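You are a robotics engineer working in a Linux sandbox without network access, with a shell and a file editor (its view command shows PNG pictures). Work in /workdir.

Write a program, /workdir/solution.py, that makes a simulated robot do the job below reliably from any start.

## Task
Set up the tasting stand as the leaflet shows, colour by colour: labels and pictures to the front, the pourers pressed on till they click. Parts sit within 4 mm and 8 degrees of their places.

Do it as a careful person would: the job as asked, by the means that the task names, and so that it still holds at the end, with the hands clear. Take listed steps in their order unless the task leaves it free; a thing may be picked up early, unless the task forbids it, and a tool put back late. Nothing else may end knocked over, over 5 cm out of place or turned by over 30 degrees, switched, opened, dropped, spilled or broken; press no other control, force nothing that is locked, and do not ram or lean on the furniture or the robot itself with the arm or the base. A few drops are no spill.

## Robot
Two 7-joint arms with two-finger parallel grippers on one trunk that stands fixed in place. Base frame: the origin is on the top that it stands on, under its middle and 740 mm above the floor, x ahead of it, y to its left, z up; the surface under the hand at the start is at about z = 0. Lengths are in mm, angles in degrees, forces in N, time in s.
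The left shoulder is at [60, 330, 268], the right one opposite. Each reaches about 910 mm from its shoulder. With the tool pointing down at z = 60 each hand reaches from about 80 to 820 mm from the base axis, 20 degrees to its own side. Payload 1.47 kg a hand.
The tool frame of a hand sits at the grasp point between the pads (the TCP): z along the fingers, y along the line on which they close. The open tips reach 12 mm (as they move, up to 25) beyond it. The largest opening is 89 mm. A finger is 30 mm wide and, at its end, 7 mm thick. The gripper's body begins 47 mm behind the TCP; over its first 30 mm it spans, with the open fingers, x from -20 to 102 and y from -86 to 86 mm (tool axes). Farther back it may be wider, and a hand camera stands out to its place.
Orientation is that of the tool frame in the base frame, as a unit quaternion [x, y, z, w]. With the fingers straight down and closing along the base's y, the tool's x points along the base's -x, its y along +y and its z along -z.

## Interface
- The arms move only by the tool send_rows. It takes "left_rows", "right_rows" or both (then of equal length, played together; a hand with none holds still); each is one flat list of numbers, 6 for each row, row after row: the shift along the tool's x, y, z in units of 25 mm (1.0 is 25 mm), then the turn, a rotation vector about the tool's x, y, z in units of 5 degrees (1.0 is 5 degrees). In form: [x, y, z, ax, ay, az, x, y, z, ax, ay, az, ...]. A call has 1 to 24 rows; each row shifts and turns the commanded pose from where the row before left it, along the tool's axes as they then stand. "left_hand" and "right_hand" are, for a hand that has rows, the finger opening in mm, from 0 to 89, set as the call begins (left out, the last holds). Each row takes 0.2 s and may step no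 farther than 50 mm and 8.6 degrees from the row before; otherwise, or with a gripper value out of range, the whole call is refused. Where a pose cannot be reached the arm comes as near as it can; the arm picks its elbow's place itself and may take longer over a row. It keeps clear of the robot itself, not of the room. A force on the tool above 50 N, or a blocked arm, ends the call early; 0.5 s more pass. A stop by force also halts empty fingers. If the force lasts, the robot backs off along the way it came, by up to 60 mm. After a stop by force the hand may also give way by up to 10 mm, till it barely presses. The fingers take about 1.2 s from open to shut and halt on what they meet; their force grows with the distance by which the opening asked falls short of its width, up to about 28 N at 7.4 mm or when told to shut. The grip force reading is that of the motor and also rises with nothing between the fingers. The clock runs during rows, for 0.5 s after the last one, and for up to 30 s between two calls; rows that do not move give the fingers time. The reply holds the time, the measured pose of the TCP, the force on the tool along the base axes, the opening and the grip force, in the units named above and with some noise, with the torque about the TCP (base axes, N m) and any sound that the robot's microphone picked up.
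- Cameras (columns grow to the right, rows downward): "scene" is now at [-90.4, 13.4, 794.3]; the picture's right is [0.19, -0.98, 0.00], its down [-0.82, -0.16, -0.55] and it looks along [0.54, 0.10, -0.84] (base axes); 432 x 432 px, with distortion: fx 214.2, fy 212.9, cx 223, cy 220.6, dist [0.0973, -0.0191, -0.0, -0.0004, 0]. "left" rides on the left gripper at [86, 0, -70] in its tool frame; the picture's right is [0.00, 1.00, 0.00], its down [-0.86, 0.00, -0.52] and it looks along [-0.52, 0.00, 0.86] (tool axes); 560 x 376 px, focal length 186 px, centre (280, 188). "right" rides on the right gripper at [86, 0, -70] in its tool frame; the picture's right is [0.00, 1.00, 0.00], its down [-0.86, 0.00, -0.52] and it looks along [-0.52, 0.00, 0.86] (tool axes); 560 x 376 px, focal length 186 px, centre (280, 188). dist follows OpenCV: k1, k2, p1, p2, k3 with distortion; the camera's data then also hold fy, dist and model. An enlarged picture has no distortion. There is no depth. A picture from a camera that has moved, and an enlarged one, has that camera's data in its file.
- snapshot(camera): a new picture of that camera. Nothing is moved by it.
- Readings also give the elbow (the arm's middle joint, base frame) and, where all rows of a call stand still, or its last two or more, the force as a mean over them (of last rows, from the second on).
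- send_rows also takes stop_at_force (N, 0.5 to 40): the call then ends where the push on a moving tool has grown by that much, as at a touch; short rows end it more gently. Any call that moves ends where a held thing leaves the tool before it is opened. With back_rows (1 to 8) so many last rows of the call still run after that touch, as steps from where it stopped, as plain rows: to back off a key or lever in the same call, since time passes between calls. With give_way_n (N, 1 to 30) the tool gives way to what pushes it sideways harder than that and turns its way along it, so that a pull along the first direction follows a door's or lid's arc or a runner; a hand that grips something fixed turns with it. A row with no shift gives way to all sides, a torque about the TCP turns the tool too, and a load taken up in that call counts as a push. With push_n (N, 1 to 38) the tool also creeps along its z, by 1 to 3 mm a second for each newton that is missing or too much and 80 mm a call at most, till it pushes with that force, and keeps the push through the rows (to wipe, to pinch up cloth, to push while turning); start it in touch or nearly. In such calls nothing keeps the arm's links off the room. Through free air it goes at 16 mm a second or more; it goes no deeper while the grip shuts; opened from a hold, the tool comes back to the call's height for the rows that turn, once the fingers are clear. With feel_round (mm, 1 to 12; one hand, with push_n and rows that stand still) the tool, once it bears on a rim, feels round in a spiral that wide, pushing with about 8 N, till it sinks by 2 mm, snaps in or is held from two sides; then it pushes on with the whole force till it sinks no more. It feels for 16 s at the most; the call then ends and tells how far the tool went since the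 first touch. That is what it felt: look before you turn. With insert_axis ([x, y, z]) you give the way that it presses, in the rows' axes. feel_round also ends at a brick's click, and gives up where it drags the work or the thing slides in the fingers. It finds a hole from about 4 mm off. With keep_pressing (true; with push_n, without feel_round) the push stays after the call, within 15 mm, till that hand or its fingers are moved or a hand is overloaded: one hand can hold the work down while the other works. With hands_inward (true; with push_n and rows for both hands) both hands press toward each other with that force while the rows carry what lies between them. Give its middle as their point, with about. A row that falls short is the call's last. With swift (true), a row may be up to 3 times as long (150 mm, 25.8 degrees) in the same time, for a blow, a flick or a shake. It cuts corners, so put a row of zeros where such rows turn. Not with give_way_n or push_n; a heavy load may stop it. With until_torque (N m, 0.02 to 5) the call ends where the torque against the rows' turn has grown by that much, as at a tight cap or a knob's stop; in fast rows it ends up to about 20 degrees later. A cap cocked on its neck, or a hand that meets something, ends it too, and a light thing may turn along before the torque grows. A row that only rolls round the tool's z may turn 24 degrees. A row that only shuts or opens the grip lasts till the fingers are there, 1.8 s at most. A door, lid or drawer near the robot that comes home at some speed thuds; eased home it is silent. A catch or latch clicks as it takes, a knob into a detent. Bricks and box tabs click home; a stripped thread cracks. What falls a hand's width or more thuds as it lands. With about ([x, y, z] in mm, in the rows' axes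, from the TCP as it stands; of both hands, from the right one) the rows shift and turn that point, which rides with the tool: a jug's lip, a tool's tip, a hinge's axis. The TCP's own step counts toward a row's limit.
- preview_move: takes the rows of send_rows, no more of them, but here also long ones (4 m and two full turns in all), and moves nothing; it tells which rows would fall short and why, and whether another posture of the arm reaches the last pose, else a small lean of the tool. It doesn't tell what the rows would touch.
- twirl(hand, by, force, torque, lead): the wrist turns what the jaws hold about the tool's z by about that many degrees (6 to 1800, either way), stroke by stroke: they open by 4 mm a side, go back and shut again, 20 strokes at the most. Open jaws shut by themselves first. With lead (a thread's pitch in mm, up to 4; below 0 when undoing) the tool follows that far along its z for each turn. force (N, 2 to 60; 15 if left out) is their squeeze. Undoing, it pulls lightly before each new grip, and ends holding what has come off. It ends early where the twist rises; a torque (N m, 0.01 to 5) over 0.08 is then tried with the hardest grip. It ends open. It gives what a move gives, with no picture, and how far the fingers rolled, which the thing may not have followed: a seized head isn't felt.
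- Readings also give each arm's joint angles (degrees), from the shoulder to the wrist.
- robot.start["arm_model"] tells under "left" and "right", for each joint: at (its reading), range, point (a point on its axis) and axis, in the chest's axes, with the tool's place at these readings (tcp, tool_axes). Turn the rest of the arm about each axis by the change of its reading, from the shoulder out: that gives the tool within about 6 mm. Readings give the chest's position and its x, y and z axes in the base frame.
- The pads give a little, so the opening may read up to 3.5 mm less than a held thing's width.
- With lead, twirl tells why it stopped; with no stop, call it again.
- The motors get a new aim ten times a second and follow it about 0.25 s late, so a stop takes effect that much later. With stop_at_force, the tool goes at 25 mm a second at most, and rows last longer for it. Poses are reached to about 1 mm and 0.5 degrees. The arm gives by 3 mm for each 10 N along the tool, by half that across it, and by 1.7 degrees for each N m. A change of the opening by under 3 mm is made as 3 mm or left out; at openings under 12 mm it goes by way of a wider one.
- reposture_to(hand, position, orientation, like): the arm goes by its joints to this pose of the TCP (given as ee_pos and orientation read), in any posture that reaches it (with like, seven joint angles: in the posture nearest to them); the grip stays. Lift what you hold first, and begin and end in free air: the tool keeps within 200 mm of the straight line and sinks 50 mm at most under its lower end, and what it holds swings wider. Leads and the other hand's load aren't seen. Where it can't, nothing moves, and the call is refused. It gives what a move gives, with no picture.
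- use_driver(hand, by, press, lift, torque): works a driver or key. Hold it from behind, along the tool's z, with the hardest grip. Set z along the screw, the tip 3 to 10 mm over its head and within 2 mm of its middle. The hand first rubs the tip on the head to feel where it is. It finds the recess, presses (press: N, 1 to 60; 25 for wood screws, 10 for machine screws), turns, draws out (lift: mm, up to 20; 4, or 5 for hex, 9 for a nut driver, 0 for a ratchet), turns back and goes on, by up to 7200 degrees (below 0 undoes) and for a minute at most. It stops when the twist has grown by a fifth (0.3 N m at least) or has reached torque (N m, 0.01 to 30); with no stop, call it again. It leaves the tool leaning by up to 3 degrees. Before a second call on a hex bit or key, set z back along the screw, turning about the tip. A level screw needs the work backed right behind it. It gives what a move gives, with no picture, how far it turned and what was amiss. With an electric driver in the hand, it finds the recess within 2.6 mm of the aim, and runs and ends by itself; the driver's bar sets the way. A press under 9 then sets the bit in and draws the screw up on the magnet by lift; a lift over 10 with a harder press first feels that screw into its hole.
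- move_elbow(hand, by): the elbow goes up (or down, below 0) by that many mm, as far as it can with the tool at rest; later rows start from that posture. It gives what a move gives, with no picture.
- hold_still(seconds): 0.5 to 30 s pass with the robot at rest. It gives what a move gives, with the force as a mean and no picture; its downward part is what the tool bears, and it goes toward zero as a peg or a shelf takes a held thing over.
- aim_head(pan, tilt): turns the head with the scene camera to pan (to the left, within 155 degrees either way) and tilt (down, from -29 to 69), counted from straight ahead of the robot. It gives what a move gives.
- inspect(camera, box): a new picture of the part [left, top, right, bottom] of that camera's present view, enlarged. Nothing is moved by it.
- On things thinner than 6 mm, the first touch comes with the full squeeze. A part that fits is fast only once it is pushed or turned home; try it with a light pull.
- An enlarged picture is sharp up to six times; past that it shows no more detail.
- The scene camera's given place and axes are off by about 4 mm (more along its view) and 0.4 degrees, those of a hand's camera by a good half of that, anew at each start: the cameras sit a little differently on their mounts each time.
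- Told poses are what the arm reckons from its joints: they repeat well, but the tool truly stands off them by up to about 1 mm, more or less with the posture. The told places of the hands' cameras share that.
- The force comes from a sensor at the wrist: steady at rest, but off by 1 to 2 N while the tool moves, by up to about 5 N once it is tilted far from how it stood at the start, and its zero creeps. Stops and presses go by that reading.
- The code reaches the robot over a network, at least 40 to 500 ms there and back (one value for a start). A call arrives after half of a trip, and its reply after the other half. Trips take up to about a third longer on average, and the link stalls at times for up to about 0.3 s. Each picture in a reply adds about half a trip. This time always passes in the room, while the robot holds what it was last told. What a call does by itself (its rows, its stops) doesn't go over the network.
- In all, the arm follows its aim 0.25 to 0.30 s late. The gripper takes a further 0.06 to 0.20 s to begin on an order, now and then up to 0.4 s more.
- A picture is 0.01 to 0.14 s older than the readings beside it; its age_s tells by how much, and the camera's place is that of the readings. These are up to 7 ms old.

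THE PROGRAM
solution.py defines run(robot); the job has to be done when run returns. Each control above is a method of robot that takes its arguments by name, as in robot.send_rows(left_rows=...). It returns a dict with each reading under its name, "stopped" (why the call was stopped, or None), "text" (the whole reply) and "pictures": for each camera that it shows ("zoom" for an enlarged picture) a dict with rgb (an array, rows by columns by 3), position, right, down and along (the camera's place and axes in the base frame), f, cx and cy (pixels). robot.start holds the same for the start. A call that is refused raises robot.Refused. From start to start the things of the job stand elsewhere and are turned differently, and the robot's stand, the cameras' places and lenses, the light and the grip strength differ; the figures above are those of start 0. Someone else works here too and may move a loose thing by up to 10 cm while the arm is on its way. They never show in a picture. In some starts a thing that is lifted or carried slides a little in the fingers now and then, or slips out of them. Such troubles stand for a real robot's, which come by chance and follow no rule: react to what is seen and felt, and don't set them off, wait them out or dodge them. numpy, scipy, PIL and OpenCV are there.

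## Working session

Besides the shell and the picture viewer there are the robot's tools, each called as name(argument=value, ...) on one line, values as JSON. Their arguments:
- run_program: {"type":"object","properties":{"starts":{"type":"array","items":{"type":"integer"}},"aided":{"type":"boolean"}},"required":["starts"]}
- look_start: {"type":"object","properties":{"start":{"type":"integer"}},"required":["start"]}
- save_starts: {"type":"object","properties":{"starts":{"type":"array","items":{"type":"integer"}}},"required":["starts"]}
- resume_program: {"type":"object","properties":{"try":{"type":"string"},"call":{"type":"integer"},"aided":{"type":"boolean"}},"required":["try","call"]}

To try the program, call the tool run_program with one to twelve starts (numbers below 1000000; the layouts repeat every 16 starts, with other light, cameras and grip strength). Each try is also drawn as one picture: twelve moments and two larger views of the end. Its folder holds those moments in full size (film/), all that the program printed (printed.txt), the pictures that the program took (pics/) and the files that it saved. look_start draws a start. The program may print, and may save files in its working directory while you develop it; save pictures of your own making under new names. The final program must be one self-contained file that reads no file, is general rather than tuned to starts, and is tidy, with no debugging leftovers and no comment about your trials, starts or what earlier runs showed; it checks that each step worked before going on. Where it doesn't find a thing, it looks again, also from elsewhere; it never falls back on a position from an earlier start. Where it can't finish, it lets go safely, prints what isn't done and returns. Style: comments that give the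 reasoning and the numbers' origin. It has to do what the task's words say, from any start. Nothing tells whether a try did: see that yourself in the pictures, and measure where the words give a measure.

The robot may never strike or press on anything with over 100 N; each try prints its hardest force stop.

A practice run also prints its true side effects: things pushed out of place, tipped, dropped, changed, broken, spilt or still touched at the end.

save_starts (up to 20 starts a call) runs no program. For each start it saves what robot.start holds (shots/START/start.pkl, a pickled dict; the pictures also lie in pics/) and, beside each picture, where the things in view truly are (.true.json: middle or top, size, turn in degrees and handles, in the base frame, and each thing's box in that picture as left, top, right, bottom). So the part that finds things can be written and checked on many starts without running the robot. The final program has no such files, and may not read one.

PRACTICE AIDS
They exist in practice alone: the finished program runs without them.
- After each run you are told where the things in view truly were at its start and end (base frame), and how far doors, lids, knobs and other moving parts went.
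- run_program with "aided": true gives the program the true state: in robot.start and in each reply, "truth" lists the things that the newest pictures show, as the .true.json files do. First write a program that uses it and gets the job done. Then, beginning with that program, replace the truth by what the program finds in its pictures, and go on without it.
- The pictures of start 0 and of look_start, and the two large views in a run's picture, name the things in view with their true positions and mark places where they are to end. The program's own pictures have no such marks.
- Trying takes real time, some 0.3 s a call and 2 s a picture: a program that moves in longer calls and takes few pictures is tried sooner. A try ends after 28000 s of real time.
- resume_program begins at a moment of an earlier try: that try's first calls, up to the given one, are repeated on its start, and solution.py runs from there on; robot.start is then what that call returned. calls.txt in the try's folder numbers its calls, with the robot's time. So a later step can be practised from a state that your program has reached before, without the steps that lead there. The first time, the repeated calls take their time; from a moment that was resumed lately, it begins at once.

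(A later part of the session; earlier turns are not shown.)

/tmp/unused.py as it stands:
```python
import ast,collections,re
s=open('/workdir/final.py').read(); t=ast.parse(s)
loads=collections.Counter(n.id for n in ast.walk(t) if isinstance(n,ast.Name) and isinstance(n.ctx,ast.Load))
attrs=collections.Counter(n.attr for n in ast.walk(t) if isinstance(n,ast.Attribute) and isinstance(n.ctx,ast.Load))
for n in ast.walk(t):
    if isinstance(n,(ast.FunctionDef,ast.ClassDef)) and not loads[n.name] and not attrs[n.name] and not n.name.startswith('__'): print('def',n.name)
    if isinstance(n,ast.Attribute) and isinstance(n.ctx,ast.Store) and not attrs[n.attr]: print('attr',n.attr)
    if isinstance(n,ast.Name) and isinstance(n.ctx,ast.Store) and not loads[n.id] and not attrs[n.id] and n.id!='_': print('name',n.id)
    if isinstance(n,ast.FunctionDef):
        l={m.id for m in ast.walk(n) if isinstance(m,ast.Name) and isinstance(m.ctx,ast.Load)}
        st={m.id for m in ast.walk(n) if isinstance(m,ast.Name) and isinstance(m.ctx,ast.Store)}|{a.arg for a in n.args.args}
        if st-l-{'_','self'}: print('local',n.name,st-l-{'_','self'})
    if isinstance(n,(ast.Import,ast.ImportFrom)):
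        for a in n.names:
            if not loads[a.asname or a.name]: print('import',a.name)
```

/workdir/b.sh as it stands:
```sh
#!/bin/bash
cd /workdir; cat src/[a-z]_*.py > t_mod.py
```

```bash
cd /workdir && cat fin.sh && ./fin.sh && wc final.py && python /tmp/unused.py; ls src
```

```text
#!/bin/bash
cd /workdir; ./b.sh; grep -v '#DEV$' t_mod.py | sed -e :a -e '/^\n*$/{$d;N;ba' -e '}' > final.py
  2467  15316 121892 final.py
def run
a_base.py
b_arm.py
c_view.py
d_world.py
e_find.py
f_plan.py
g_body.py
h_look.py
i_hand.py
j_job.py
```

```bash
cd /workdir && sed -n 1,420p final.py
```

```text
"""Sets up the tasting stand as the leaflet shows: bottles, pourers, cups, tiles.

The hand cameras find the room, the stand and the parts. Each part is then taken from
above, set into its seat by feel and looked at again; one that lies is stood up on a
bare spot first. All moves are planned clear of what was seen.

Lengths are in mm, angles in degrees and forces in N. A pose is a 4 x 4 matrix in the
robot's base frame, and most helpers take whole stacks of poses.
"""
import contextlib
import functools
import itertools
import re
from collections import namedtuple

import cv2
import numpy as np
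from scipy.ndimage import gaussian_filter1d
from scipy.optimize import linear_sum_assignment
from scipy.sparse.csgraph import dijkstra
from scipy.spatial.transform import Rotation

RANDOM = np.random.default_rng(0)


class Setback(Exception):
    """A step did not work out; the caller looks again and tries anew."""


class NoWay(Setback):
    """A move could not be planned, so it was not begun."""


# ----------------------------------------------------------------------------- geometry

def shift(x=0.0, y=0.0, z=0.0):
    x, y, z = np.broadcast_arrays(x, y, z)
    pose = np.zeros(x.shape + (4, 4)) + np.eye(4)
    pose[..., 0, 3], pose[..., 1, 3], pose[..., 2, 3] = x, y, z
    return pose


def spin(axis, degrees):
    i, j = {"x": (1, 2), "y": (2, 0), "z": (0, 1)}[axis]
    angle = np.radians(degrees)
    pose = np.zeros(np.shape(angle) + (4, 4)) + np.eye(4)
    pose[..., i, i] = pose[..., j, j] = np.cos(angle)
    pose[..., j, i] = np.sin(angle)
    pose[..., i, j] = -pose[..., j, i]
    return pose


def twist(change):
    """The pose made by a shift (first three numbers) and a rotation vector (last three)."""
    change = np.asarray(change, float)
    pose = shift(*change[..., :3].T)
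    pose[..., :3, :3] = Rotation.from_rotvec(change[..., 3:], degrees=True).as_matrix()
    return pose


def untwist(pose):
    return np.r_[pose[:3, 3], Rotation.from_matrix(pose[:3, :3]).as_rotvec(degrees=True)]


def inverse(pose):
    return np.linalg.inv(pose)


def carry(pose, points):
    """Points (n x 3) given in a pose's own axes, in the axes that the pose is given in."""
    return np.asarray(points) @ np.swapaxes(pose[..., :3, :3], -1, -2) + pose[..., None, :3, 3]


def length(vectors):
    return np.linalg.norm(vectors, axis=-1)


def unit(vectors):
    return vectors / np.maximum(length(vectors), 1e-9)[..., None]


def wrap(degrees):
    return (degrees + 180) % 360 - 180


def bearing(y, x):
    return np.degrees(np.arctan2(y, x))


def lean(pose):
    """How far a pose's z is from straight up."""
    return np.degrees(np.arccos(np.clip(pose[..., 2, 2], -1, 1)))


def heading(vector):
    return bearing(vector[..., 1], vector[..., 0])


def grid(*axes):
    return np.array(list(itertools.product(*axes)), float)


def block(pose, low, high, rounding=0.0):
    """A solid box, as (middle, half size, radius of its four upright edges)."""
    low, high = np.array(low, float), np.array(high, float)
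    return pose @ shift(*(low + high) / 2), (high - low) / 2, rounding


def drum(pose, radius, bottom, top):
    return block(pose, (-radius, -radius, bottom), (radius, radius, top), radius)


def corners(solid):
    return carry(solid[0], grid((-1, 1), (-1, 1), (-1, 1)) * solid[1])


def distance(solids, points):
    """From each point (... x 3) to the nearest solid; below zero inside one."""
    into = inverse(np.array([s[0] for s in solids])).astype(np.float32)
    half = np.array([s[1] for s in solids], np.float32)[:, :, None]
    rounding = np.array([s[2] for s in solids], np.float32)[:, None]

    def join(a, b):
        return (np.sqrt(np.maximum(a, 0) ** 2 + np.maximum(b, 0) ** 2)
                + np.minimum(np.maximum(a, b), 0))

    flat = points.reshape(-1, 3).astype(np.float32)
    nearest = []
    for first in range(0, len(flat), 1000):     # in pieces that stay in the processor's cache
        out = np.abs(into[:, :3, :3] @ flat[first:first + 1000].T + into[:, :3, 3:]) - half
        across = join(out[:, 0] + rounding, out[:, 1] + rounding) - rounding
        nearest.append(join(across, out[:, 2]).min(0))
    return np.concatenate(nearest).reshape(points.shape[:-1])


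# --------------------------------------------------------------------------------- arms

# The right arm as robot.start["arm_model"] gives it, with all joints turned back to zero:
# for each joint its offset from the one before and its axis. The left is its mirror image.
SHOULDER = np.array([60.0, -330.0, 268.0])
UPPER_ARM = np.array([52.5, 0.0, 293.0])
FOREARM = np.array([-77.5, 0.0, 342.5])
WRIST_TO_TCP = np.array([-76.0, 0.0, 246.8])
JOINTS = (((0, 0, 0), "z"), ((0, 0, 0), "y"), ((0, 0, 0), "z"), (UPPER_ARM, "y"),
          (FOREARM, "z"), ((0, 0, 0), "y"), (WRIST_TO_TCP, "z"))
# The ranges, less what rows need to work in. The elbow is stretched at 23 degrees.
JOINT_LOW = np.array([-160, -105, -160, 36, -160, -86, -163])
JOINT_HIGH = np.array([160, 108, 160, 172, 160, 145, 163])
JOINT_SWEEP = np.array([10, 10, 7, 8, 4, 5, 2])     # about the mm that a degree moves the hand
UPRIGHT, FAR_LEAN = 3, 45   # with the upper arm leaning less or more, travel is slow: see swing
FULL_OPEN = 89

# Balls that cover the links, measured in pictures of the arm: link, x, y, z, radius.
LINK_BALLS = np.array([
    (0, 0, 0, -268, 60), (0, 0, 0, -225, 52), (0, 0, 0, -180, 52), (0, 0, 0, -130, 54),
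    (0, 0, 0, -70, 56), (1, 0, 0, 0, 58), (1, 0, 66, 0, 52), (2, 0, 75, 60, 42),
    (2, 0, 70, 117, 47), (2, 0, 0, 117, 50), (2, 0, 0, 180, 46), (3, 0, 0, 230, 47),
    (3, 40, 15, 285, 52), (4, 0, 0, 0, 48), (4, 0, -68, 0, 44), (4, -40, -70, 50, 42),
    (4, -77, -66, 100, 44), (4, -77, 0, 100, 46), (4, -77, 0, 160, 45), (4, -77, 0, 210, 45),
    (5, 0, -35, -105, 42), (5, 0, -55, -55, 38), (5, 0, -52, 0, 42), (5, 0, 0, 0, 44),
    (6, -38, 0, -20, 44), (6, -76, 0, -20, 44), (6, -76, 0, 20, 44), (6, -76, 0, 70, 44)], float)
LINK_OF_BALL = LINK_BALLS[:, 0].astype(int)
LINK_SLACK = 8      # the links' shapes are known less well than the hand's
FOOT_SLACK = 9      # the robot keeps this much farther from its arms' feet than from other links
TRAVEL_GAP = 16     # kept from everything on the way from one place to another
LINK_RADII = LINK_BALLS[:, 4] + FOOT_SLACK * (LINK_OF_BALL == 0)
Obstacles = namedtuple("Obstacles", "things other_arm")     # two lists of solids


def fingertip(opening):
    """How far the tips reach beyond the TCP: the fingers swing on links 55 mm long."""
    return np.sqrt(55 ** 2 - (opening / 2 - 9) ** 2) - 30


def knuckles(opening):
    """The bends (x, y, z) of one finger's linkage, from the pad back to the body."""
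    return np.array([(0, opening / 2 + 11, fingertip(opening) - 45),
                     (0, 46 + opening / 3, -34 - 0.38 * opening), (0, 45, -95)])


def hand_balls(opening):
    """Balls (x, y, z, radius) that cover the gripper and its camera, in the tool's axes."""
    tip, inner = fingertip(opening), opening / 2
    near, bend, root = knuckles(opening)
    linkage = np.r_[np.linspace(near, bend, 4), np.linspace(bend, root, 4)[1:3]]
    finger = np.r_[grid((-11.5, -4, 4, 11.5), [inner + 3.5], (tip - 3.5, tip - 9), [4.2]),
                   grid((-8.5, 0, 8.5), [inner + 6.5], (tip - 17, tip - 26, tip - 34), [7]),
                   np.c_[linkage, np.full(6, 10)]]
    return np.r_[finger, finger * (1, -1, 1, 1),
                 grid((-8, 14), (-38, -19, 0, 19, 38), [-60], [13]),
                 grid([0], (-22, 22), [-90], [32]), grid([0], (-14, 14), [-125], [40]),
                 grid([-42], [0], (-90, -106), [19]),
                 [(90, 0, -81, 22), (72, 0, -95, 16), (55, 0, -108, 16)]]


def gap_of_balls(solids, poses, balls):
    return (distance(solids, carry(poses, balls[:, :3])) - balls[:, 3]).min(-1)


def sweep(change):
    return length(change * JOINT_SWEEP)


class Router:
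    """Finds postures from a start to a goal that clear straight lines in joint space join."""

    def __init__(self, start, goal, gap, least_gap):
        self.ends, self.gap, self.least_gap = np.array([start, goal]), gap, least_gap
        self.end_gaps = gap(self.ends)

    def clear_part(self, a, b):
        """The postures along a line as far as it is clear, and whether that is all of it."""
        line = np.linspace(a, b, int(sweep(b - a) / 16) + 3)
        for first in range(0, len(line), 20):
            piece = line[first:first + 20]
            # An end may lie close to something, so the gap asked for grows with the way from it.
            asked = (self.end_gaps - 2 + 0.08 * sweep(piece[:, None] - self.ends)).min(1)
            blocked = self.gap(piece) < np.minimum(asked, self.least_gap)
            if blocked.any():
                return line[:first + blocked.argmax()], False
        return line, True

    def through(self, stops):
        """The shortest clear route by way of some of these stops, or None."""
        nodes = np.array([*self.ends, *stops])
        costs = sweep(nodes[:, None] - nodes) + 250     # a halt takes as long as 250 mm of way
        is_clear = functools.cache(lambda a, b: self.clear_part(nodes[a], nodes[b])[1])
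        while (onward := dijkstra(costs, indices=1, return_predecessors=True)[1])[0] >= 0:
            way = [0]
            while way[-1] != 1 and is_clear(*sorted((way[-1], onward[way[-1]]))):
                way.append(onward[way[-1]])
            if way[-1] == 1:
                return list(nodes[way[1:]])
            costs[way[-1], onward[way[-1]]] = costs[onward[way[-1]], way[-1]] = 0  # struck out
        return None

    def explore(self):
        """Stops that join the ends, found by growing a tree of clear lines from each."""
        def grow(tree, toward):
            branch = min(tree, key=lambda branch: sweep(branch[-1] - toward))
            line, whole = self.clear_part(branch[-1], toward)
            if whole or len(line) > 4:
                tree.append(branch + [toward if whole else line[len(line) * 2 // 3]])
            return whole

        trees = [[[end]] for end in self.ends]
        for number in range(600):
            one, other = trees[::1 if number % 2 else -1]
            around = one[RANDOM.integers(len(one))][-1]
            grow(one, (around + RANDOM.normal(size=7) * 30).clip(JOINT_LOW, JOINT_HIGH))
            if grow(other, one[-1][-1]):
                return one[-1][1:] + other[-1][1:-1]
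        return []


class Link:
    """The robot's controls, with the newest readings kept."""

    def __init__(self, robot):
        self.robot = robot
        self.readings = dict(robot.start)
        self.clicks = 0     # how many have been heard

    def call(self, control, **arguments):
        try:
            reply = getattr(self.robot, control)(**arguments)
        except self.robot.Refused as refusal:
            raise NoWay(f"{control} was refused: {refusal}") from None
        self.readings.update(reply)
        self.clicks += bool(re.search(r"heard:.*(snap|click)", reply["text"]))
        return reply


class Arm:
    """One arm: its kinematics, its clearance from things, and its moves."""

    def __init__(self, link, side):
        self.link, self.side = link, side
        self.mirror = np.diag([1.0, -1.0 if side == "left" else 1.0, 1.0, 1.0])
        self.shoulder = self.mirror[:3, :3] @ SHOULDER
        self.load = None            # the part in the fingers ...
        self.hold = np.eye(4)       # ... and its pose in the tool's axes

    def reading(self, name):
        return np.array(self.link.readings[f"{self.side}_{name}"], float)

    @property
    def joints(self):
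        return self.reading("joint angles")

    @property
    def opening(self):
        return float(self.reading("grip_width").clip(0, FULL_OPEN))

    @property
    def tool(self):
        pose = shift(*self.reading("ee_pos"))
        pose[:3, :3] = Rotation.from_quat(self.reading("orientation")).as_matrix()
        return pose

    def frames(self, postures):
        """The poses of the foot, the six links and the tool (n x 8 x 4 x 4)."""
        frames = [np.broadcast_to(self.mirror @ shift(*SHOULDER), (len(postures), 4, 4))]
        for (offset, axis), angles in zip(JOINTS, np.transpose(postures)):
            frames.append(frames[-1] @ shift(*offset) @ spin(axis, angles))
        frames[-1] = frames[-1] @ spin("z", 180) @ self.mirror
        return np.stack(frames, 1)

    def postures(self, tool):
        """Joint angles that put the tool at a pose; rows of NaN where there are none.

        The last joint is the free choice. It is stepped away from the two values that lay
        the arm in one plane; the distance from shoulder to wrist then fixes the elbow, and
        the rest follows. The same row means the same kind of posture for nearby poses.
        """
        flange = self.mirror @ tool @ self.mirror @ spin("z", 180)
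        shoulder = carry(inverse(flange), [SHOULDER])
        swivels = np.array([0, 3, -3, 7, -7, 13, -13, 21, -21, 32, -32, 46, -46, 65, -65])
        swivel, side, wrist_way, shoulder_way = grid(swivels, (0, 180), (1, -1), (1, -1)).T
        q7 = swivel + side - bearing(shoulder[0, 1], shoulder[0, 0])
        reach = -(carry(spin("z", q7), shoulder)[:, 0] + WRIST_TO_TCP)
        upper, fore = length(UPPER_ARM), length(FOREARM)
        stretched = bearing(*UPPER_ARM[::2]) - bearing(*FOREARM[::2])
        with np.errstate(invalid="ignore", divide="ignore"):
            cosine = (length(reach) ** 2 - upper ** 2 - fore ** 2) / (2 * upper * fore)
            q4 = stretched + np.degrees(np.arccos(cosine))
            bent = carry(spin("y", -q4), [UPPER_ARM])[:, 0] + FOREARM
            sine = -reach[:, 1] / bent[:, 0]
            cosine = wrist_way * np.sqrt(1 - sine ** 2)
            q5 = bearing(sine, cosine)
            q6 = bearing(bent[:, 0] * cosine, bent[:, 2]) - bearing(reach[:, 0], reach[:, 2])
            rest = flange @ spin("z", -q7) @ spin("y", -q6) @ spin("z", -q5) @ spin("y", -q4)
            q1 = bearing(shoulder_way * rest[:, 1, 2], shoulder_way * rest[:, 0, 2])
            q3 = bearing(shoulder_way * rest[:, 2, 1], -shoulder_way * rest[:, 2, 0])
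            found = wrap(np.stack([q1, shoulder_way * lean(rest), q3, q4, q5, q6, q7], 1))
        found[~((found > JOINT_LOW) & (found < JOINT_HIGH)).all(1)] = np.nan
        return found

    def hand(self, opening=None):
        """Balls that cover the hand and what it holds."""
        balls = hand_balls(self.opening if opening is None else opening)
        return balls if self.load is None else np.r_[balls, self.load.balls(self.hold)]

    def link_balls(self, frames):
        return carry(frames[:, LINK_OF_BALL], LINK_BALLS[:, None, 1:4])[:, :, 0]

    def solids(self, posture):
        """The arm in a posture, for the other arm to keep clear of."""
        frames = self.frames([posture])
        links = [drum(shift(*middle), radius, -0.9 * radius, 0.9 * radius)
                 for middle, radius in zip(self.link_balls(frames)[0], LINK_RADII)]
        return links + [block(frames[0, 7], (-55, -88, -160), (112, 88, 25), 50)]

    def gap(self, obstacles, frames, hand):
        """The clearance of the links from the things, and of links and hand from both arms."""
        links, moving = self.link_balls(frames), LINK_OF_BALL >= 2
        outer = (distance(obstacles.things, links[:, moving]) - LINK_RADII[moving]).min(1)
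        balls = np.concatenate([links, carry(frames[:, 7], hand[:, :3])], 1)
        radii = np.r_[LINK_RADII, hand[:, 3]]
        other = (distance(obstacles.other_arm, balls) - radii).min(1)
        # Links that are less than three joints apart cannot meet within the joints' ranges.
        a, b = np.nonzero(np.r_[LINK_OF_BALL, [7] * len(hand)] - LINK_OF_BALL[:, None] >= 3)
        squares = (balls ** 2).sum(2)
        apart = squares[:, a] + squares[:, b] - 2 * (links @ balls.swapaxes(1, 2))[:, a, b]
        own = (np.sqrt(apart) - radii[a] - radii[b]).min(1)
        return np.min([outer, other, own], 0) - LINK_SLACK

    def reach(self, obstacles, tools, hand):
        """The best posture at the first pose that leads on through the others, and its cost.

        The hand isn't checked against the things: that doesn't depend on the posture.
        """
        found = [self.postures(tools[0])]
        if np.isnan(found[0]).all():
            return None, np.inf
        found = np.stack(found + [self.postures(tool) for tool in tools[1:]], 1)
        found = found[(np.abs(found - found[:, :1])[..., 3:] < 65).all((1, 2))]
        # A plain posture is cheap: little twist in the links, and no joint near its stop.
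        room = np.minimum(found - JOINT_LOW, JOINT_HIGH - found)
        costs = (((found / (200, 200, 80, np.inf, 110, np.inf, np.inf)) ** 2).sum(2)
                 + ((1 - room / 18).clip(0) ** 2).sum(2)).max(1)
        costs += sweep(found[:, 0] - self.joints) / 2000 + 0.4 * (abs(found[:, 0, 1]) > FAR_LEAN)
        best, order = (None, np.inf), np.argsort(costs)
        for first in range(0, len(order), 10):      # the cheapest first, since gaps take time
            batch = order[first:first + 10]
            if costs[batch[0]] + 0.2 > best[1]:
                break
            gaps = self.gap(obstacles, self.frames(found[batch].reshape(-1, 7)), hand)
            gaps = gaps.reshape(len(batch), -1).min(1)
            totals = np.where(gaps > 8, costs[batch] + 3 * (1 - gaps / 40).clip(0) ** 2, np.inf)
            if totals.min() < best[1]:
                best = found[batch[totals.argmin()], 0], totals.min()
        return best

    def ways_out(self, posture):
        """The postures nearest to this one that have the tool higher up, or out in the open."""
        tool = self.frames([posture])[0, 7]
        to_open = self.shoulder * (1, 0.6, 1) + (320, 0, 100) - tool[:3, 3]
        choices = [self.postures(shift(*step) @ tool)
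                   for step in (*grid([0], [0], (45, 100, 170)), to_open / 2, to_open)]
        return [found[np.nanargmin(sweep(found - posture))]
                for found in choices if not np.isnan(found).all()]

    def travel_gap(self, obstacles, postures):
        """The clearance of the whole arm in each posture, with the hand as it is now."""
        frames, hand = self.frames(postures), self.hand()
        return np.minimum(self.gap(obstacles, frames, hand),
                          gap_of_balls(obstacles.things, frames[:, 7], hand))

    def route(self, obstacles, posture):
        gap = functools.partial(self.travel_gap, obstacles)
        stops = self.ways_out(self.joints) + self.ways_out(posture)
        for share, explore in ((1, False), (1, True), (0.5, True)):
            router = Router(self.joints, posture, gap, share * TRAVEL_GAP)
            if route := router.through(stops + router.explore() if explore else stops):
                return route
        raise NoWay(f"the {self.side} arm has no clear way")

    def travel(self, obstacles, posture):
        """Goes to a posture through free air. If the arm strays, it goes on in shorter strides."""
```

```bash
cd /workdir && sed -n 420,620p final.py
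```

```text
        """Goes to a posture through free air. If the arm strays, it goes on in shorter strides."""
        for stride in (360, 30, 10):
            stops = self.route(obstacles, posture)
            if all(self.swing(self.joints, stop, stride) for stop in stops):
                return
            # With the upper arm upright, the first and the third joint stand in for each other.
            first, second, third, *others = self.joints - posture
            if abs(posture[1]) < UPRIGHT and np.abs([first + third, second, *others]).max() < 3:
                return
        raise NoWay(f"the {self.side} arm does not follow its way")

    def swing(self, start, goal, stride):
        """Follows a straight line in joint space, and tells whether the arm has kept to it.

        reposture_to wants flat pieces. And with the upper arm upright or leaning far,
        it only finds the posture that is asked for from close by.
        """
        change = np.abs(goal - start).max()
        if sweep(goal - start) < 3:
            return True
        tools = self.frames(np.linspace(start, goal, 11))[:, 7]
        places = tools[:, :3, 3]
        bulge = length(places - np.linspace(places[0], places[-1], 11)).max()
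        sag = places[[0, -1], 2].min() - places[:, 2].min()
        close_by = 10 if abs(goal[1]) > FAR_LEAN else 30 if abs(goal[1]) < UPRIGHT else stride
        if bulge < 130 and sag < 30 and change <= min(stride, close_by):
            with contextlib.suppress(NoWay):
                reply = self.link.call(
                    "reposture_to", hand=self.side, position=places[-1].tolist(),
                    orientation=Rotation.from_matrix(tools[-1, :3, :3]).as_quat().tolist(),
                    like=goal.tolist())
                if reply["stopped"]:
                    raise Setback(f"the {self.side} arm was {reply['stopped']}")
                asked, reached = self.link_balls(self.frames([goal, self.joints]))
                return length(asked - reached).max() < 35
        middle = (start + goal) / 2
        return change > 6 and self.swing(start, middle, stride) and self.swing(middle, goal, stride)

    def send(self, rows, opening=None, **options):
        options[f"{self.side}_rows"] = (np.array(rows) / (25, 25, 25, 5, 5, 5)).ravel().tolist()
        if opening is not None:
            options[f"{self.side}_hand"] = float(opening)
        return self.link.call("send_rows", **options)

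    def slide(self, goal, step=30, rest=0, **options):
        """Moves the tool straight to a pose by so many mm a row, then rests for some rows."""
        change = untwist(inverse(self.tool) @ goal)
        count = int(np.clip(max(length(change[:3]) / step, length(change[3:]) / 6) + 1, 1, 22))
        rows = [np.r_[change[:3] @ twist(change * i / count)[:3, :3], change[3:]] / count
                for i in range(count)]
        return self.send(rows + [np.zeros(6)] * rest, **options)

    def rise(self):
        """Lifts a hand that may be down among the parts, which stand up to 180 mm high."""
        self.slide(shift(z=np.clip(230 - self.tool[2, 3], 0, 50)) @ self.tool, step=12, rest=2)

    def set_fingers(self, opening):
        return self.send([np.zeros(6)], opening)


# ----------------------------------------------------------------------------- pictures

# A hand camera in the tool's axes (x to the picture's right, y down it, z along the view).
CAMERA_MOUNT = shift(86, 0, -70) @ spin("y", -31.08) @ spin("z", 90)
PICTURE_SIZE = np.array([560, 376])
FOCAL_LENGTH = 186
SEAT_ERROR = (1.5, 1.5, 3.0, 0.2, 0.2, 0.2)     # how far off a hand camera is said to sit

# Tints are (log R/G, log B/G) against the grey table, so brightness and colour cast drop
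# out. Each material is a line of tints, measured in pictures from glare to full colour.
TINTS = {
    "yellow": ((0.0, -0.42), (0.03, -1.05), (0.03, -1.8)),
    "orange": ((0.33, -0.14), (0.45, -0.4), (0.55, -0.85), (0.9, -1.2)),
    "green": ((-0.15, -0.1), (-0.35, -0.52), (-0.6, -1.0)),
    "blue": ((-0.22, 0.2), (-0.72, 0.39), (-1.4, 0.6)),
    "oak": ((0.17, -0.2), (0.27, -0.42)),           # the stand
    "pine": ((0.07, -0.14), (0.1, -0.27)),          # the boards that the parts come on
    "grey": ((0.02, -0.02), (-0.03, 0.08)),         # table, walls and paper
    "navy": ((-0.2, 0.45), (-0.6, 0.95)),           # the window frame
}
COLOURS = ("yellow", "orange", "green", "blue")
TINT_STEP, TINT_LIMIT = 0.02, 2.0
TINT_WEIGHT = 1.3   # at an edge, tint counts for more than brightness: shadows don't change it


def tint_tables():
    """For each material, how likely it is at each tint: the nearest line wins, softly."""
    steps = np.arange(-TINT_LIMIT, TINT_LIMIT + TINT_STEP, TINT_STEP)
    tints = grid(steps, steps)
    weights = {}
    for name, line in TINTS.items():
        dots = np.concatenate([np.linspace(a, b, 25) for a, b in zip(line, line[1:])])
        weights[name] = np.exp(-length(tints[:, None] - dots).min(1) / 0.03)
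    total = sum(weights.values())
    return {name: (weight / total).reshape(len(steps), -1).astype(np.float32)
            for name, weight in weights.items()}


TINT_TABLES = tint_tables()


class Camera:
    """A hand camera, with what has been learned about its seat and its colour cast."""

    def __init__(self, arm):
        self.arm = arm
        self.seat = np.eye(4)       # its true pose in the axes of its told pose
        self.cast = np.zeros(2)     # the tint in which it shows the grey table

    def enlarged(self, low, size):
        box = [int(edge) for edge in (*low, *(low + size))]
        return self.arm.link.call("inspect", camera=self.arm.side, box=box)["pictures"]["zoom"]

    def snapshot(self):
        return self.arm.link.call("snapshot", camera=self.arm.side)["pictures"][self.arm.side]

    def wide_view(self):
        """The whole view at twice the detail, from four quarters brought to one exposure."""
        if self.arm.load is None and self.arm.opening < FULL_OPEN - 10:
            self.arm.set_fingers(FULL_OPEN)     # they hide less that way
        whole = self.snapshot()
        rgb = cv2.resize(whole["rgb"], None, fx=2, fy=2).astype(np.float32)
        width, height = PICTURE_SIZE
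        for left, top in itertools.product((0, width), (0, height)):
            quarter = self.enlarged(np.array([left, top]) // 2, PICTURE_SIZE // 2)["rgb"]
            place = rgb[top:top + height, left:left + width]
            place[:] = quarter * (place.mean() / quarter.mean())
        doubled = {name: 2 * whole[name] for name in ("f", "cx", "cy")}
        return View(self, {**whole, **doubled, "rgb": rgb.clip(0, 255).astype(np.uint8)})

    def close_view(self, points):
        """The part of the view that holds these points, enlarged."""
        local = carry(inverse(self.arm.tool @ CAMERA_MOUNT), points)
        pixels = local[:, :2] / local[:, 2:].clip(20) * FOCAL_LENGTH + PICTURE_SIZE / 2
        low, high = pixels.min(0).clip(0, PICTURE_SIZE), pixels.max(0).clip(0, PICTURE_SIZE)
        share = max(((high - low) / PICTURE_SIZE).max(), 0.2)
        if share > 0.9:
            return View(self, self.snapshot())
        size = np.round(PICTURE_SIZE * share)
        low = np.round((low + high - size) / 2).clip(0, PICTURE_SIZE - size)
        return View(self, self.enlarged(low, size))

    def learn_cast(self, views):
        """Takes the commonest tint of the table top, in those views that are its own, as grey."""
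        views = [view for view in views if view.camera is self]
        if not views:
            return
        spots = grid(range(60, 700, 8), range(-480, 600, 8), [0])
        tints = np.concatenate([view.at(view.tint, spots)[view.at(view.seen, spots) > 0]
                                for view in views])
        # Wood is warmer than the table, so the search begins among the cooler tints.
        self.cast = np.array([np.percentile(tints[:, 0], 35), np.percentile(tints[:, 1], 65)])
        for _ in range(20):
            weights = np.exp(-(length(tints - self.cast) / 0.04) ** 2)
            self.cast = weights @ tints / weights.sum()
        for view in views:
            view.maps.clear()


class View:
    """One picture with its camera's pose, and maps of which material shows where."""

    def __init__(self, camera, picture):
        self.camera = camera
        self.rgb = picture["rgb"]
        self.told = shift(*picture["position"])
        axes = np.array([picture["right"], picture["down"], picture["along"]]).T
        self.told[:3, :3] = Rotation.from_matrix(axes).as_matrix()
        # The told centre counts from the picture's corner, array indices from a pixel's middle.
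        self.lens = np.array([[picture["f"], 0, picture["cx"] - 0.5],
                              [0, picture["f"], picture["cy"] - 0.5], [0, 0, 1]])
        logs = np.log(cv2.GaussianBlur(self.rgb.astype(np.float32), (0, 0), 0.9) + 4)
        self.light = logs.max(2)
        self.contrast = np.dstack([logs.mean(2), TINT_WEIGHT * (logs[..., ::2] - logs[..., 1:2])])
        self.maps = {}      # only the one last asked for is kept: they take much memory
        self.seen = 1 - self.outline(self.own_arm(camera.arm))
        self.seen[[0, -1]] = self.seen[:, [0, -1]] = 0

    @staticmethod
    def own_arm(arm):
        """Convex pieces that cover the camera's own arm and gripper, with 2 mm to spare."""
        inner, tip = arm.opening / 2, fingertip(arm.opening)
        linkage = knuckles(arm.opening)[:, None] + grid((-11, 11), (-11, 11), (-11, 11))
        finger = [np.r_[grid((-17, 17), (inner - 2.5, inner + 15), (tip - 42, tip - 11)),
                        grid((-17, 17), (inner - 2.5, inner + 9), [tip + 2])],
                  np.r_[linkage.reshape(-1, 3), grid((-16, 16), [inner / 2 + 2], [-55])]]
        pieces = finger + [piece * (1, -1, 1) for piece in finger]
        pieces.append(grid((-20, 23), (-48, 48), (-70, -48)))
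        ball = 1.2 * unit(grid(*[(-1, 0, 1)] * 3))
        middles = arm.link_balls(arm.frames([arm.joints]))[0]
        links = middles[:, None] + LINK_BALLS[:, 4:, None] * ball
        return [carry(arm.tool, piece) for piece in pieces] + list(links)

    @property
    def pose(self):
        return self.told @ self.camera.seat

    @property
    def tint(self):
        return self.contrast[..., 1:] / TINT_WEIGHT
```

```bash
cd /workdir && grep -n "^class \|^# ----" final.py; cp final.py solution.py
```

```text
26:class Setback(Exception):
30:class NoWay(Setback):
34:# ----------------------------------------------------------------------------- geometry
136:# --------------------------------------------------------------------------------- arms
204:class Router:
256:class Link:
274:class Arm:
480:# ----------------------------------------------------------------------------- pictures
521:class Camera:
579:class View:
712:class Match:
822:class EdgeProbe:
902:# ---------------------------------------------------------------- the room and its things
949:class Part:
1036:class Bottle(Part):
1053:class Pourer(Part):
1068:class Cup(Part):
1091:class Tile(Part):
1109:class World:
1207:# ------------------------------------------------------------------------ finding things
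1596:# ------------------------------------------------------------------- planning a transfer
1790:# ------------------------------------------------------------------- the robot as a whole
1792:class Body:
1886:# ------------------------------------------------------------------------------ looking
1898:class Lookout:
2107:# ----------------------------------------------------------------------------- handling
2151:class Handling:
2336:# ------------------------------------------------------------------------------ the job
2342:class Job:
```

run_program(starts=[100,101,102,103])

```text
start 100: the program ran to its end; ended at 1213 s after 707 calls; force stops 0; side effects: none; picture: runs/035_start100/film.png
truly, at the start (base frame, mm): tasting stand middle [318.0, 23.0, 19.0], turned -10.0 degrees; yellow sample bottle middle [351.0, 329.0, 72.0], turned -131.0 degrees; yellow liqueur cup middle [443.0, 405.0, 34.0], turned -56.0 degrees; yellow picture tile middle [252.0, -276.0, 30.0], turned -86.0 degrees; orange sample bottle middle [317.0, 391.0, 72.0], turned 143.0 degrees; orange liqueur cup middle [249.0, 269.0, 34.0], turned 93.0 degrees; orange picture tile middle [316.0, -181.0, 30.0], turned -86.0 degrees; green sample bottle middle [456.0, 195.0, 18.0], turned 107.0 degrees; green liqueur cup middle [165.0, 348.0, 18.0], turned -105.0 degrees; green picture tile middle [246.0, -186.0, 30.0], turned -86.0 degrees; blue sample bottle middle [589.0, 346.0, 18.0], turned 1.0 degrees; blue picture tile middle [322.0, -271.0, 30.0], turned -86.0 degrees; black pourer middle [436.0, -181.0, 23.0], turned 93.0 degrees; black pourer middle [462.0, -261.0, 36.0], turned -86.0 degrees; black pourer middle [385.0, -176.0, 36.0], turned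 -86.0 degrees; black pourer middle [392.0, -266.0, 36.0], turned -86.0 degrees
truly, at the end (base frame, mm): tasting stand middle [319.0, 23.0, 19.0], turned -10.0 degrees; yellow sample bottle middle [226.0, 94.0, 77.0], turned -11.0 degrees; yellow liqueur cup middle [214.0, 36.0, 55.0], turned 139.0 degrees; yellow picture tile middle [204.0, -21.0, 47.0], turned -11.0 degrees; orange sample bottle middle [295.0, 81.0, 77.0], turned -11.0 degrees; orange liqueur cup middle [282.0, 23.0, 55.0], turned 23.0 degrees; orange picture tile middle [273.0, -34.0, 47.0], turned -10.0 degrees; green sample bottle middle [363.0, 68.0, 77.0], turned -10.0 degrees; green liqueur cup middle [354.0, 10.0, 55.0], turned 84.0 degrees; green picture tile middle [341.0, -47.0, 47.0], turned -10.0 degrees; blue sample bottle middle [432.0, 57.0, 77.0], turned -10.0 degrees; blue liqueur cup middle [420.0, -3.0, 55.0], turned 170.0 degrees; blue picture tile middle [410.0, -60.0, 47.0], turned -11.0 degrees; black pourer middle [432.0, 57.0, 153.0], turned -21.0 degrees; black pourer middle [363.0, 68.0, 153.0], turned -66.0 degrees; black pourer middle [226.0, 94.0, 153.0], turned -114.0 degrees
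The tasting stand is set up.

start 101: the program ran to its end; ended at 1190 s after 784 calls; force stops 0; side effects: none; picture: runs/035_start101/film.png
truly, at the start (base frame, mm): tasting stand middle [315.0, 91.0, 19.0], turned 34.0 degrees; yellow sample bottle middle [637.0, 452.0, 18.0], turned -4.0 degrees; yellow liqueur cup middle [376.0, 359.0, 34.0], turned 52.0 degrees; yellow picture tile middle [214.0, -276.0, 30.0], turned -96.0 degrees; orange sample bottle middle [351.0, 244.0, 46.0], turned 6.0 degrees; orange liqueur cup middle [205.0, 314.0, 18.0], turned 81.0 degrees; orange picture tile middle [292.0, -194.0, 30.0], turned -96.0 degrees; green sample bottle middle [533.0, 368.0, 72.0], turned -170.0 degrees; green liqueur cup middle [367.0, 450.0, 34.0], turned 29.0 degrees; green picture tile middle [223.0, -187.0, 30.0], turned -96.0 degrees; blue sample bottle middle [483.0, 201.0, 18.0], turned 95.0 degrees; blue picture tile middle [283.0, -283.0, 30.0], turned -96.0 degrees; black pourer middle [432.0, -207.0, 36.0], turned -96.0 degrees; black pourer middle [423.0, -297.0, 36.0], turned -96.0 degrees; black pourer middle [349.0, -220.0, 23.0], turned -48.0 degrees; black pourer middle [353.0, -290.0, 36.0], turned -96.0 degrees
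truly, at the end (base frame, mm): tasting stand middle [315.0, 91.0, 19.0], turned 34.0 degrees; yellow sample bottle middle [197.0, 77.0, 77.0], turned 34.0 degrees; yellow liqueur cup middle [232.0, 28.0, 55.0], turned 161.0 degrees; yellow picture tile middle [265.0, -22.0, 47.0], turned 34.0 degrees; orange sample bottle middle [255.0, 116.0, 77.0], turned 33.0 degrees; orange liqueur cup middle [291.0, 65.0, 55.0], turned 6.0 degrees; orange picture tile middle [323.0, 19.0, 47.0], turned 34.0 degrees; green sample bottle middle [314.0, 156.0, 77.0], turned 34.0 degrees; green liqueur cup middle [347.0, 105.0, 55.0], turned -160.0 degrees; green picture tile middle [380.0, 59.0, 47.0], turned 35.0 degrees; blue sample bottle middle [372.0, 195.0, 77.0], turned 35.0 degrees; blue liqueur cup middle [405.0, 143.0, 55.0], turned -94.0 degrees; blue picture tile middle [438.0, 97.0, 47.0], turned 34.0 degrees; black pourer middle [314.0, 156.0, 153.0], turned 96.0 degrees; black pourer middle [197.0, 77.0, 153.0], turned -31.0 degrees; black pourer middle [372.0, 195.0, 153.0], turned -10.0 degrees
The tasting stand is set up.

start 102: the program ran to its end; ended at 1407 s after 887 calls; force stops 0; side effects: none; picture: runs/035_start102/film.png
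truly, at the start (base frame, mm): tasting stand middle [261.0, 117.0, 19.0], turned -65.0 degrees; yellow sample bottle middle [319.0, 469.0, 72.0], turned -85.0 degrees; yellow picture tile middle [165.0, -227.0, 30.0], turned -94.0 degrees; orange sample bottle middle [373.0, 616.0, 18.0], turned -77.0 degrees; orange picture tile middle [241.0, -143.0, 30.0], turned -94.0 degrees; green sample bottle middle [336.0, 364.0, 72.0], turned -86.0 degrees; green liqueur cup middle [372.0, 470.0, 34.0], turned -174.0 degrees; green picture tile middle [172.0, -138.0, 30.0], turned -94.0 degrees; blue sample bottle middle [522.0, 411.0, 18.0], turned -85.0 degrees; blue picture tile middle [235.0, -232.0, 30.0], turned -94.0 degrees; black pourer middle [364.0, -170.0, 23.0], turned 135.0 degrees; black pourer middle [375.0, -243.0, 36.0], turned -94.0 degrees; black pourer middle [294.0, -163.0, 23.0], turned -43.0 degrees; black pourer middle [305.0, -238.0, 36.0], turned -94.0 degrees; leaflet middle [555.0, 78.0, 133.0], turned -83.0 degrees; pourer board middle [278.0, -190.0, 10.0], turned -94.0 degrees
truly, at the end (base frame, mm): tasting stand middle [261.0, 117.0, 19.0], turned -65.0 degrees; yellow sample bottle middle [265.0, 236.0, 77.0], turned -66.0 degrees; yellow liqueur cup middle [211.0, 209.0, 55.0], turned 124.0 degrees; yellow picture tile middle [159.0, 185.0, 47.0], turned -65.0 degrees; orange sample bottle middle [295.0, 170.0, 77.0], turned -66.0 degrees; orange liqueur cup middle [242.0, 145.0, 55.0], turned -101.0 degrees; orange picture tile middle [188.0, 122.0, 47.0], turned -65.0 degrees; green sample bottle middle [326.0, 107.0, 77.0], turned -65.0 degrees; green liqueur cup middle [270.0, 82.0, 55.0], turned -21.0 degrees; green picture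 tile middle [217.0, 57.0, 47.0], turned -65.0 degrees; blue sample bottle middle [354.0, 43.0, 77.0], turned -65.0 degrees; blue liqueur cup middle [301.0, 17.0, 55.0], turned -100.0 degrees; blue picture tile middle [247.0, -6.0, 47.0], turned -65.0 degrees; black pourer middle [354.0, 43.0, 153.0], turned 176.0 degrees; black pourer middle [326.0, 107.0, 153.0], turned 80.0 degrees; black pourer middle [265.0, 236.0, 153.0], turned 124.0 degrees
the orange cup has been moved
The tasting stand is set up.

start 103: the program ran to its end; ended at 1174 s after 685 calls; force stops 0; side effects: none; picture: runs/035_start103/film.png
truly, at the start (base frame, mm): tasting stand middle [245.0, 99.0, 19.0], turned 4.0 degrees; yellow sample bottle middle [364.0, 421.0, 72.0], turned 17.0 degrees; yellow picture tile middle [202.0, -245.0, 30.0], turned -85.0 degrees; orange sample bottle middle [527.0, 468.0, 18.0], turned -87.0 degrees; orange picture tile middle [265.0, -150.0, 30.0], turned -85.0 degrees; green sample bottle middle [352.0, 481.0, 72.0], turned -105.0 degrees; green picture tile middle [195.0, -155.0, 30.0], turned -85.0 degrees; blue sample bottle middle [298.0, 426.0, 72.0], turned -16.0 degrees; blue picture tile middle [272.0, -239.0, 30.0], turned -85.0 degrees; black pourer middle [404.0, -138.0, 36.0], turned -85.0 degrees; black pourer middle [412.0, -228.0, 36.0], turned -85.0 degrees; black pourer middle [335.0, -144.0, 36.0], turned -85.0 degrees; black pourer middle [342.0, -234.0, 36.0], turned -85.0 degrees; leaflet middle [556.0, 113.0, 133.0], turned -85.0 degrees; pourer board middle [308.0, -191.0, 10.0], turned -85.0 degrees
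truly, at the end (base frame, mm): tasting stand middle [245.0, 99.0, 19.0], turned 4.0 degrees; yellow sample bottle middle [136.0, 145.0, 77.0], turned 3.0 degrees; yellow liqueur cup middle [140.0, 84.0, 55.0], turned 125.0 degrees; yellow picture tile middle [146.0, 28.0, 47.0], turned 4.0 degrees; orange sample bottle middle [207.0, 150.0, 77.0], turned 4.0 degrees; orange liqueur cup middle [211.0, 89.0, 55.0], turned 178.0 degrees; orange picture tile middle [215.0, 32.0, 47.0], turned 4.0 degrees; green sample bottle middle [276.0, 155.0, 77.0], turned 5.0 degrees; green liqueur cup middle [280.0, 96.0, 55.0], turned -58.0 degrees; green picture tile middle [284.0, 37.0, 47.0], turned 4.0 degrees; blue sample bottle middle [347.0, 160.0, 77.0], turned 5.0 degrees; blue liqueur cup middle [352.0, 99.0, 55.0], turned 175.0 degrees; blue picture tile middle [354.0, 42.0, 47.0], turned 4.0 degrees; black pourer middle [347.0, 160.0, 153.0], turned -101.0 degrees; black pourer middle [207.0, 150.0, 153.0], turned 42.0 degrees; black pourer middle [276.0, 155.0, 153.0], turned 46.0 degrees
the yellow cup has been moved
the orange cup has been moved
The tasting stand is set up.
```

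```bash
cd /workdir && for s in 100 101 102 103; do ls runs/035_start$s; ls runs/035_start$s/pics | tail -8; ls runs/035_start$s/film; done | head -80; sed -n 2336,2470p final.py
```

```text
calls.txt
film
film.png
pics
printed.txt
solution.py
750_zoom.json
750_zoom.png
755_zoom.json
755_zoom.png
757_zoom.json
757_zoom.png
759_zoom.json
759_zoom.png
00_0s.png
01_35s.png
02_75s.png
03_145s.png
04_209s.png
05_291s.png
06_403s.png
07_564s.png
08_774s.png
09_909s.png
10_1065s.png
11_1213s.png
calls.txt
film
film.png
pics
printed.txt
solution.py
827_zoom.json
827_zoom.png
832_zoom.json
832_zoom.png
834_zoom.json
834_zoom.png
836_zoom.json
836_zoom.png
00_0s.png
01_33s.png
02_71s.png
03_140s.png
04_203s.png
05_285s.png
06_396s.png
07_550s.png
08_759s.png
09_888s.png
10_1049s.png
11_1190s.png
calls.txt
film
film.png
pics
printed.txt
solution.py
933_zoom.json
933_zoom.png
938_zoom.json
938_zoom.png
940_zoom.json
940_zoom.png
942_zoom.json
942_zoom.png
00_0s.png
01_32s.png
02_83s.png
03_165s.png
04_236s.png
05_327s.png
06_506s.png
07_711s.png
08_878s.png
09_1027s.png
10_1267s.png
11_1407s.png
calls.txt
film
# ------------------------------------------------------------------------------ the job

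STEPS = (Bottle, Pourer, Cup, Tile)     # in the leaflet's order
MOST_ATTEMPTS = 12      # for one part; a tile that lies on its face takes five if all goes well


class Job:
    def __init__(self, robot):
        self.world = World()
        self.world.parts = [kind("black" if kind is Pourer else colour)
                            for kind in STEPS for colour in COLOURS]
        self.body = Body(robot, self.world)
        self.lookout = Lookout(self.body)

    def plan(self, part, to_seat):
        """The next transfer for a part (None if no hand gets at it), and whether it seats it.

        A detour over a bare spot is taken if it is cheaper with what then remains to do:
        seating a part that stands costs about 2, standing one up from a good place about 4.
        """
        body, best, seats_it, total = self.body, None, False, BUDGET + 6
        # Of lying parts only a cup goes straight in. The front of a bottle or tile isn't known
        # for sure, and a pourer that is held from the side tilts and jams on the neck.
        if to_seat and (part.upright or isinstance(part, Cup)):
            goals = self.world.seat(part, self.world.free_columns(part)[0]) @ ALL_ROUND
            goals = goals[:1] if part.symmetry else goals
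            if plan := plan_transfer(body, part, goals, np.zeros(len(goals))):
                best, seats_it, total = plan, True, plan.cost
        for planner, remains in ((plan_standing_up, 2), (plan_laying_out, 6)):
            if best and (part.upright or part.laid_out):    # no second detour
                break
            if total - remains > 1 and (plan := planner(body, part, min(total - remains, BUDGET))):
                best, seats_it, total = plan, False, plan.cost + remains
        return best, seats_it

    def settle_in(self, part):
        """Counts a part as seated if it already stands in its seat the right way round."""
        colour = self.world.column_under(part)
        turn = wrap(heading(part.pose[:, 0]) - heading(self.world.stand[:, 0]))
        if colour not in self.world.free_columns(part) or (part.symmetry and abs(turn) > 8):
            return False
        if isinstance(part, Pourer) and not part.clicked:
            press_home(self.body, part)
            if not part.clicked:
                raise Setback(f"the {part} has not clicked")
        part.column = colour
        return True

    def advance(self, part, to_seat):
        """Takes a part once: into its seat if it can, else to where it is easier to take."""
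        # The camera of the hand that will take it shares that arm's errors.
        plan, _ = self.plan(part, to_seat)
        views = self.lookout.study(part, plan.arm if plan else self.body.working)
        if self.settle_in(part):
            return
        plan, seats_it = self.plan(part, to_seat)
        part.hemmed_in = plan is None
        if part.hemmed_in:
            raise Setback(f"no hand can get at the {part}")
        handling = Handling(self.lookout, part, plan)
        try:
            handling.take(views)
            if seats_it:
                handling.set_in(self.world.free_columns(part)[0])
            else:
                handling.set_down(plan.goal)
                part.laid_out = not part.upright
        except Setback:
            part.bad_picks.append(handling.origin @ plan.grasp)
            handling.back_out()
            raise
        self.settle_in(part)

    def in_the_way(self, part):
        """A loose part that has to be set aside before this one can be seated, or None."""
        world = self.world
        others = [other for other in world.loose() if other.attempts < MOST_ATTEMPTS
                  and other.failures <= part.failures + 1]
        # What lies on the stand or against it blocks a seat, or is walled in as the stand fills.
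        for other in others:
            outline = np.concatenate(other.pieces(0))
            gap = distance([world.stand_solid()], outline).min()
            if gap < (2 if other.upright else 25):
                return other
        near = [other for other in others
                if other is not part and length(other.middle - part.middle) < 110]
        if part.hemmed_in and near:
            part.hemmed_in = False
            return min(near, key=lambda other: length(other.middle - part.middle))
        return None

    def attempt(self, part):
        """Brings a part one move nearer to its seat, or clears the way for that."""
        world, lookout = self.world, self.lookout
        moved = part
        try:
            if world.unsure:
                world.unsure = False
                lookout.take_stock(lookout.look_round(world.stand[:3, 3]))
            lookout.search(part)
            moved = self.in_the_way(part) or part
            self.advance(moved, to_seat=moved is part)
        except Setback as setback:
            print(setback)
            moved.failures += 1
        moved.attempts += 1

    def next_part(self):
        """The part whose turn it is. Within a step, those that stand go first and make room."""
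        waiting = [part for part in self.world.parts if not part.column
                   and part.attempts < MOST_ATTEMPTS and self.world.free_columns(part)]
        return min(waiting, default=None, key=lambda part: (
            STEPS.index(type(part)), part.failures, part.pose is None or not part.upright))

    def work(self):
        self.lookout.find_surroundings()
        self.lookout.survey()
        while part := self.next_part():
            self.attempt(part)
            if type(self.next_part()) is not type(part):    # a step is done: check it
                self.lookout.inspect()


def run(robot):
    job = Job(robot)
    for stage in (job.work, job.body.withdraw):
        try:
            stage()
        except Setback as setback:
            print(setback)
    undone = [str(part) for part in job.world.parts if not part.column]
    print("Not done: " + ", ".join(undone) if undone else "The tasting stand is set up.")
```

```bash
cd /workdir && cat > endpics.py <<'E'
import sys,glob,cv2,numpy as np
rows=[]
for d in sorted(glob.glob(f'runs/{sys.argv[1]}_start*')):
    fs=sorted(glob.glob(d+'/pics/*.png'),key=lambda f:int(f.split('/')[-1].split('_')[0]))[-3:]
    ims=[cv2.resize(cv2.imread(f),(560,376)) for f in fs]
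    cv2.putText(ims[0],d[5:],(5,20),0,0.6,(0,0,255),2)
    rows.append(np.hstack(ims))
cv2.imwrite('v/end.png',np.vstack(rows))
E
python endpics.py 035
```

```text
(no output)
```

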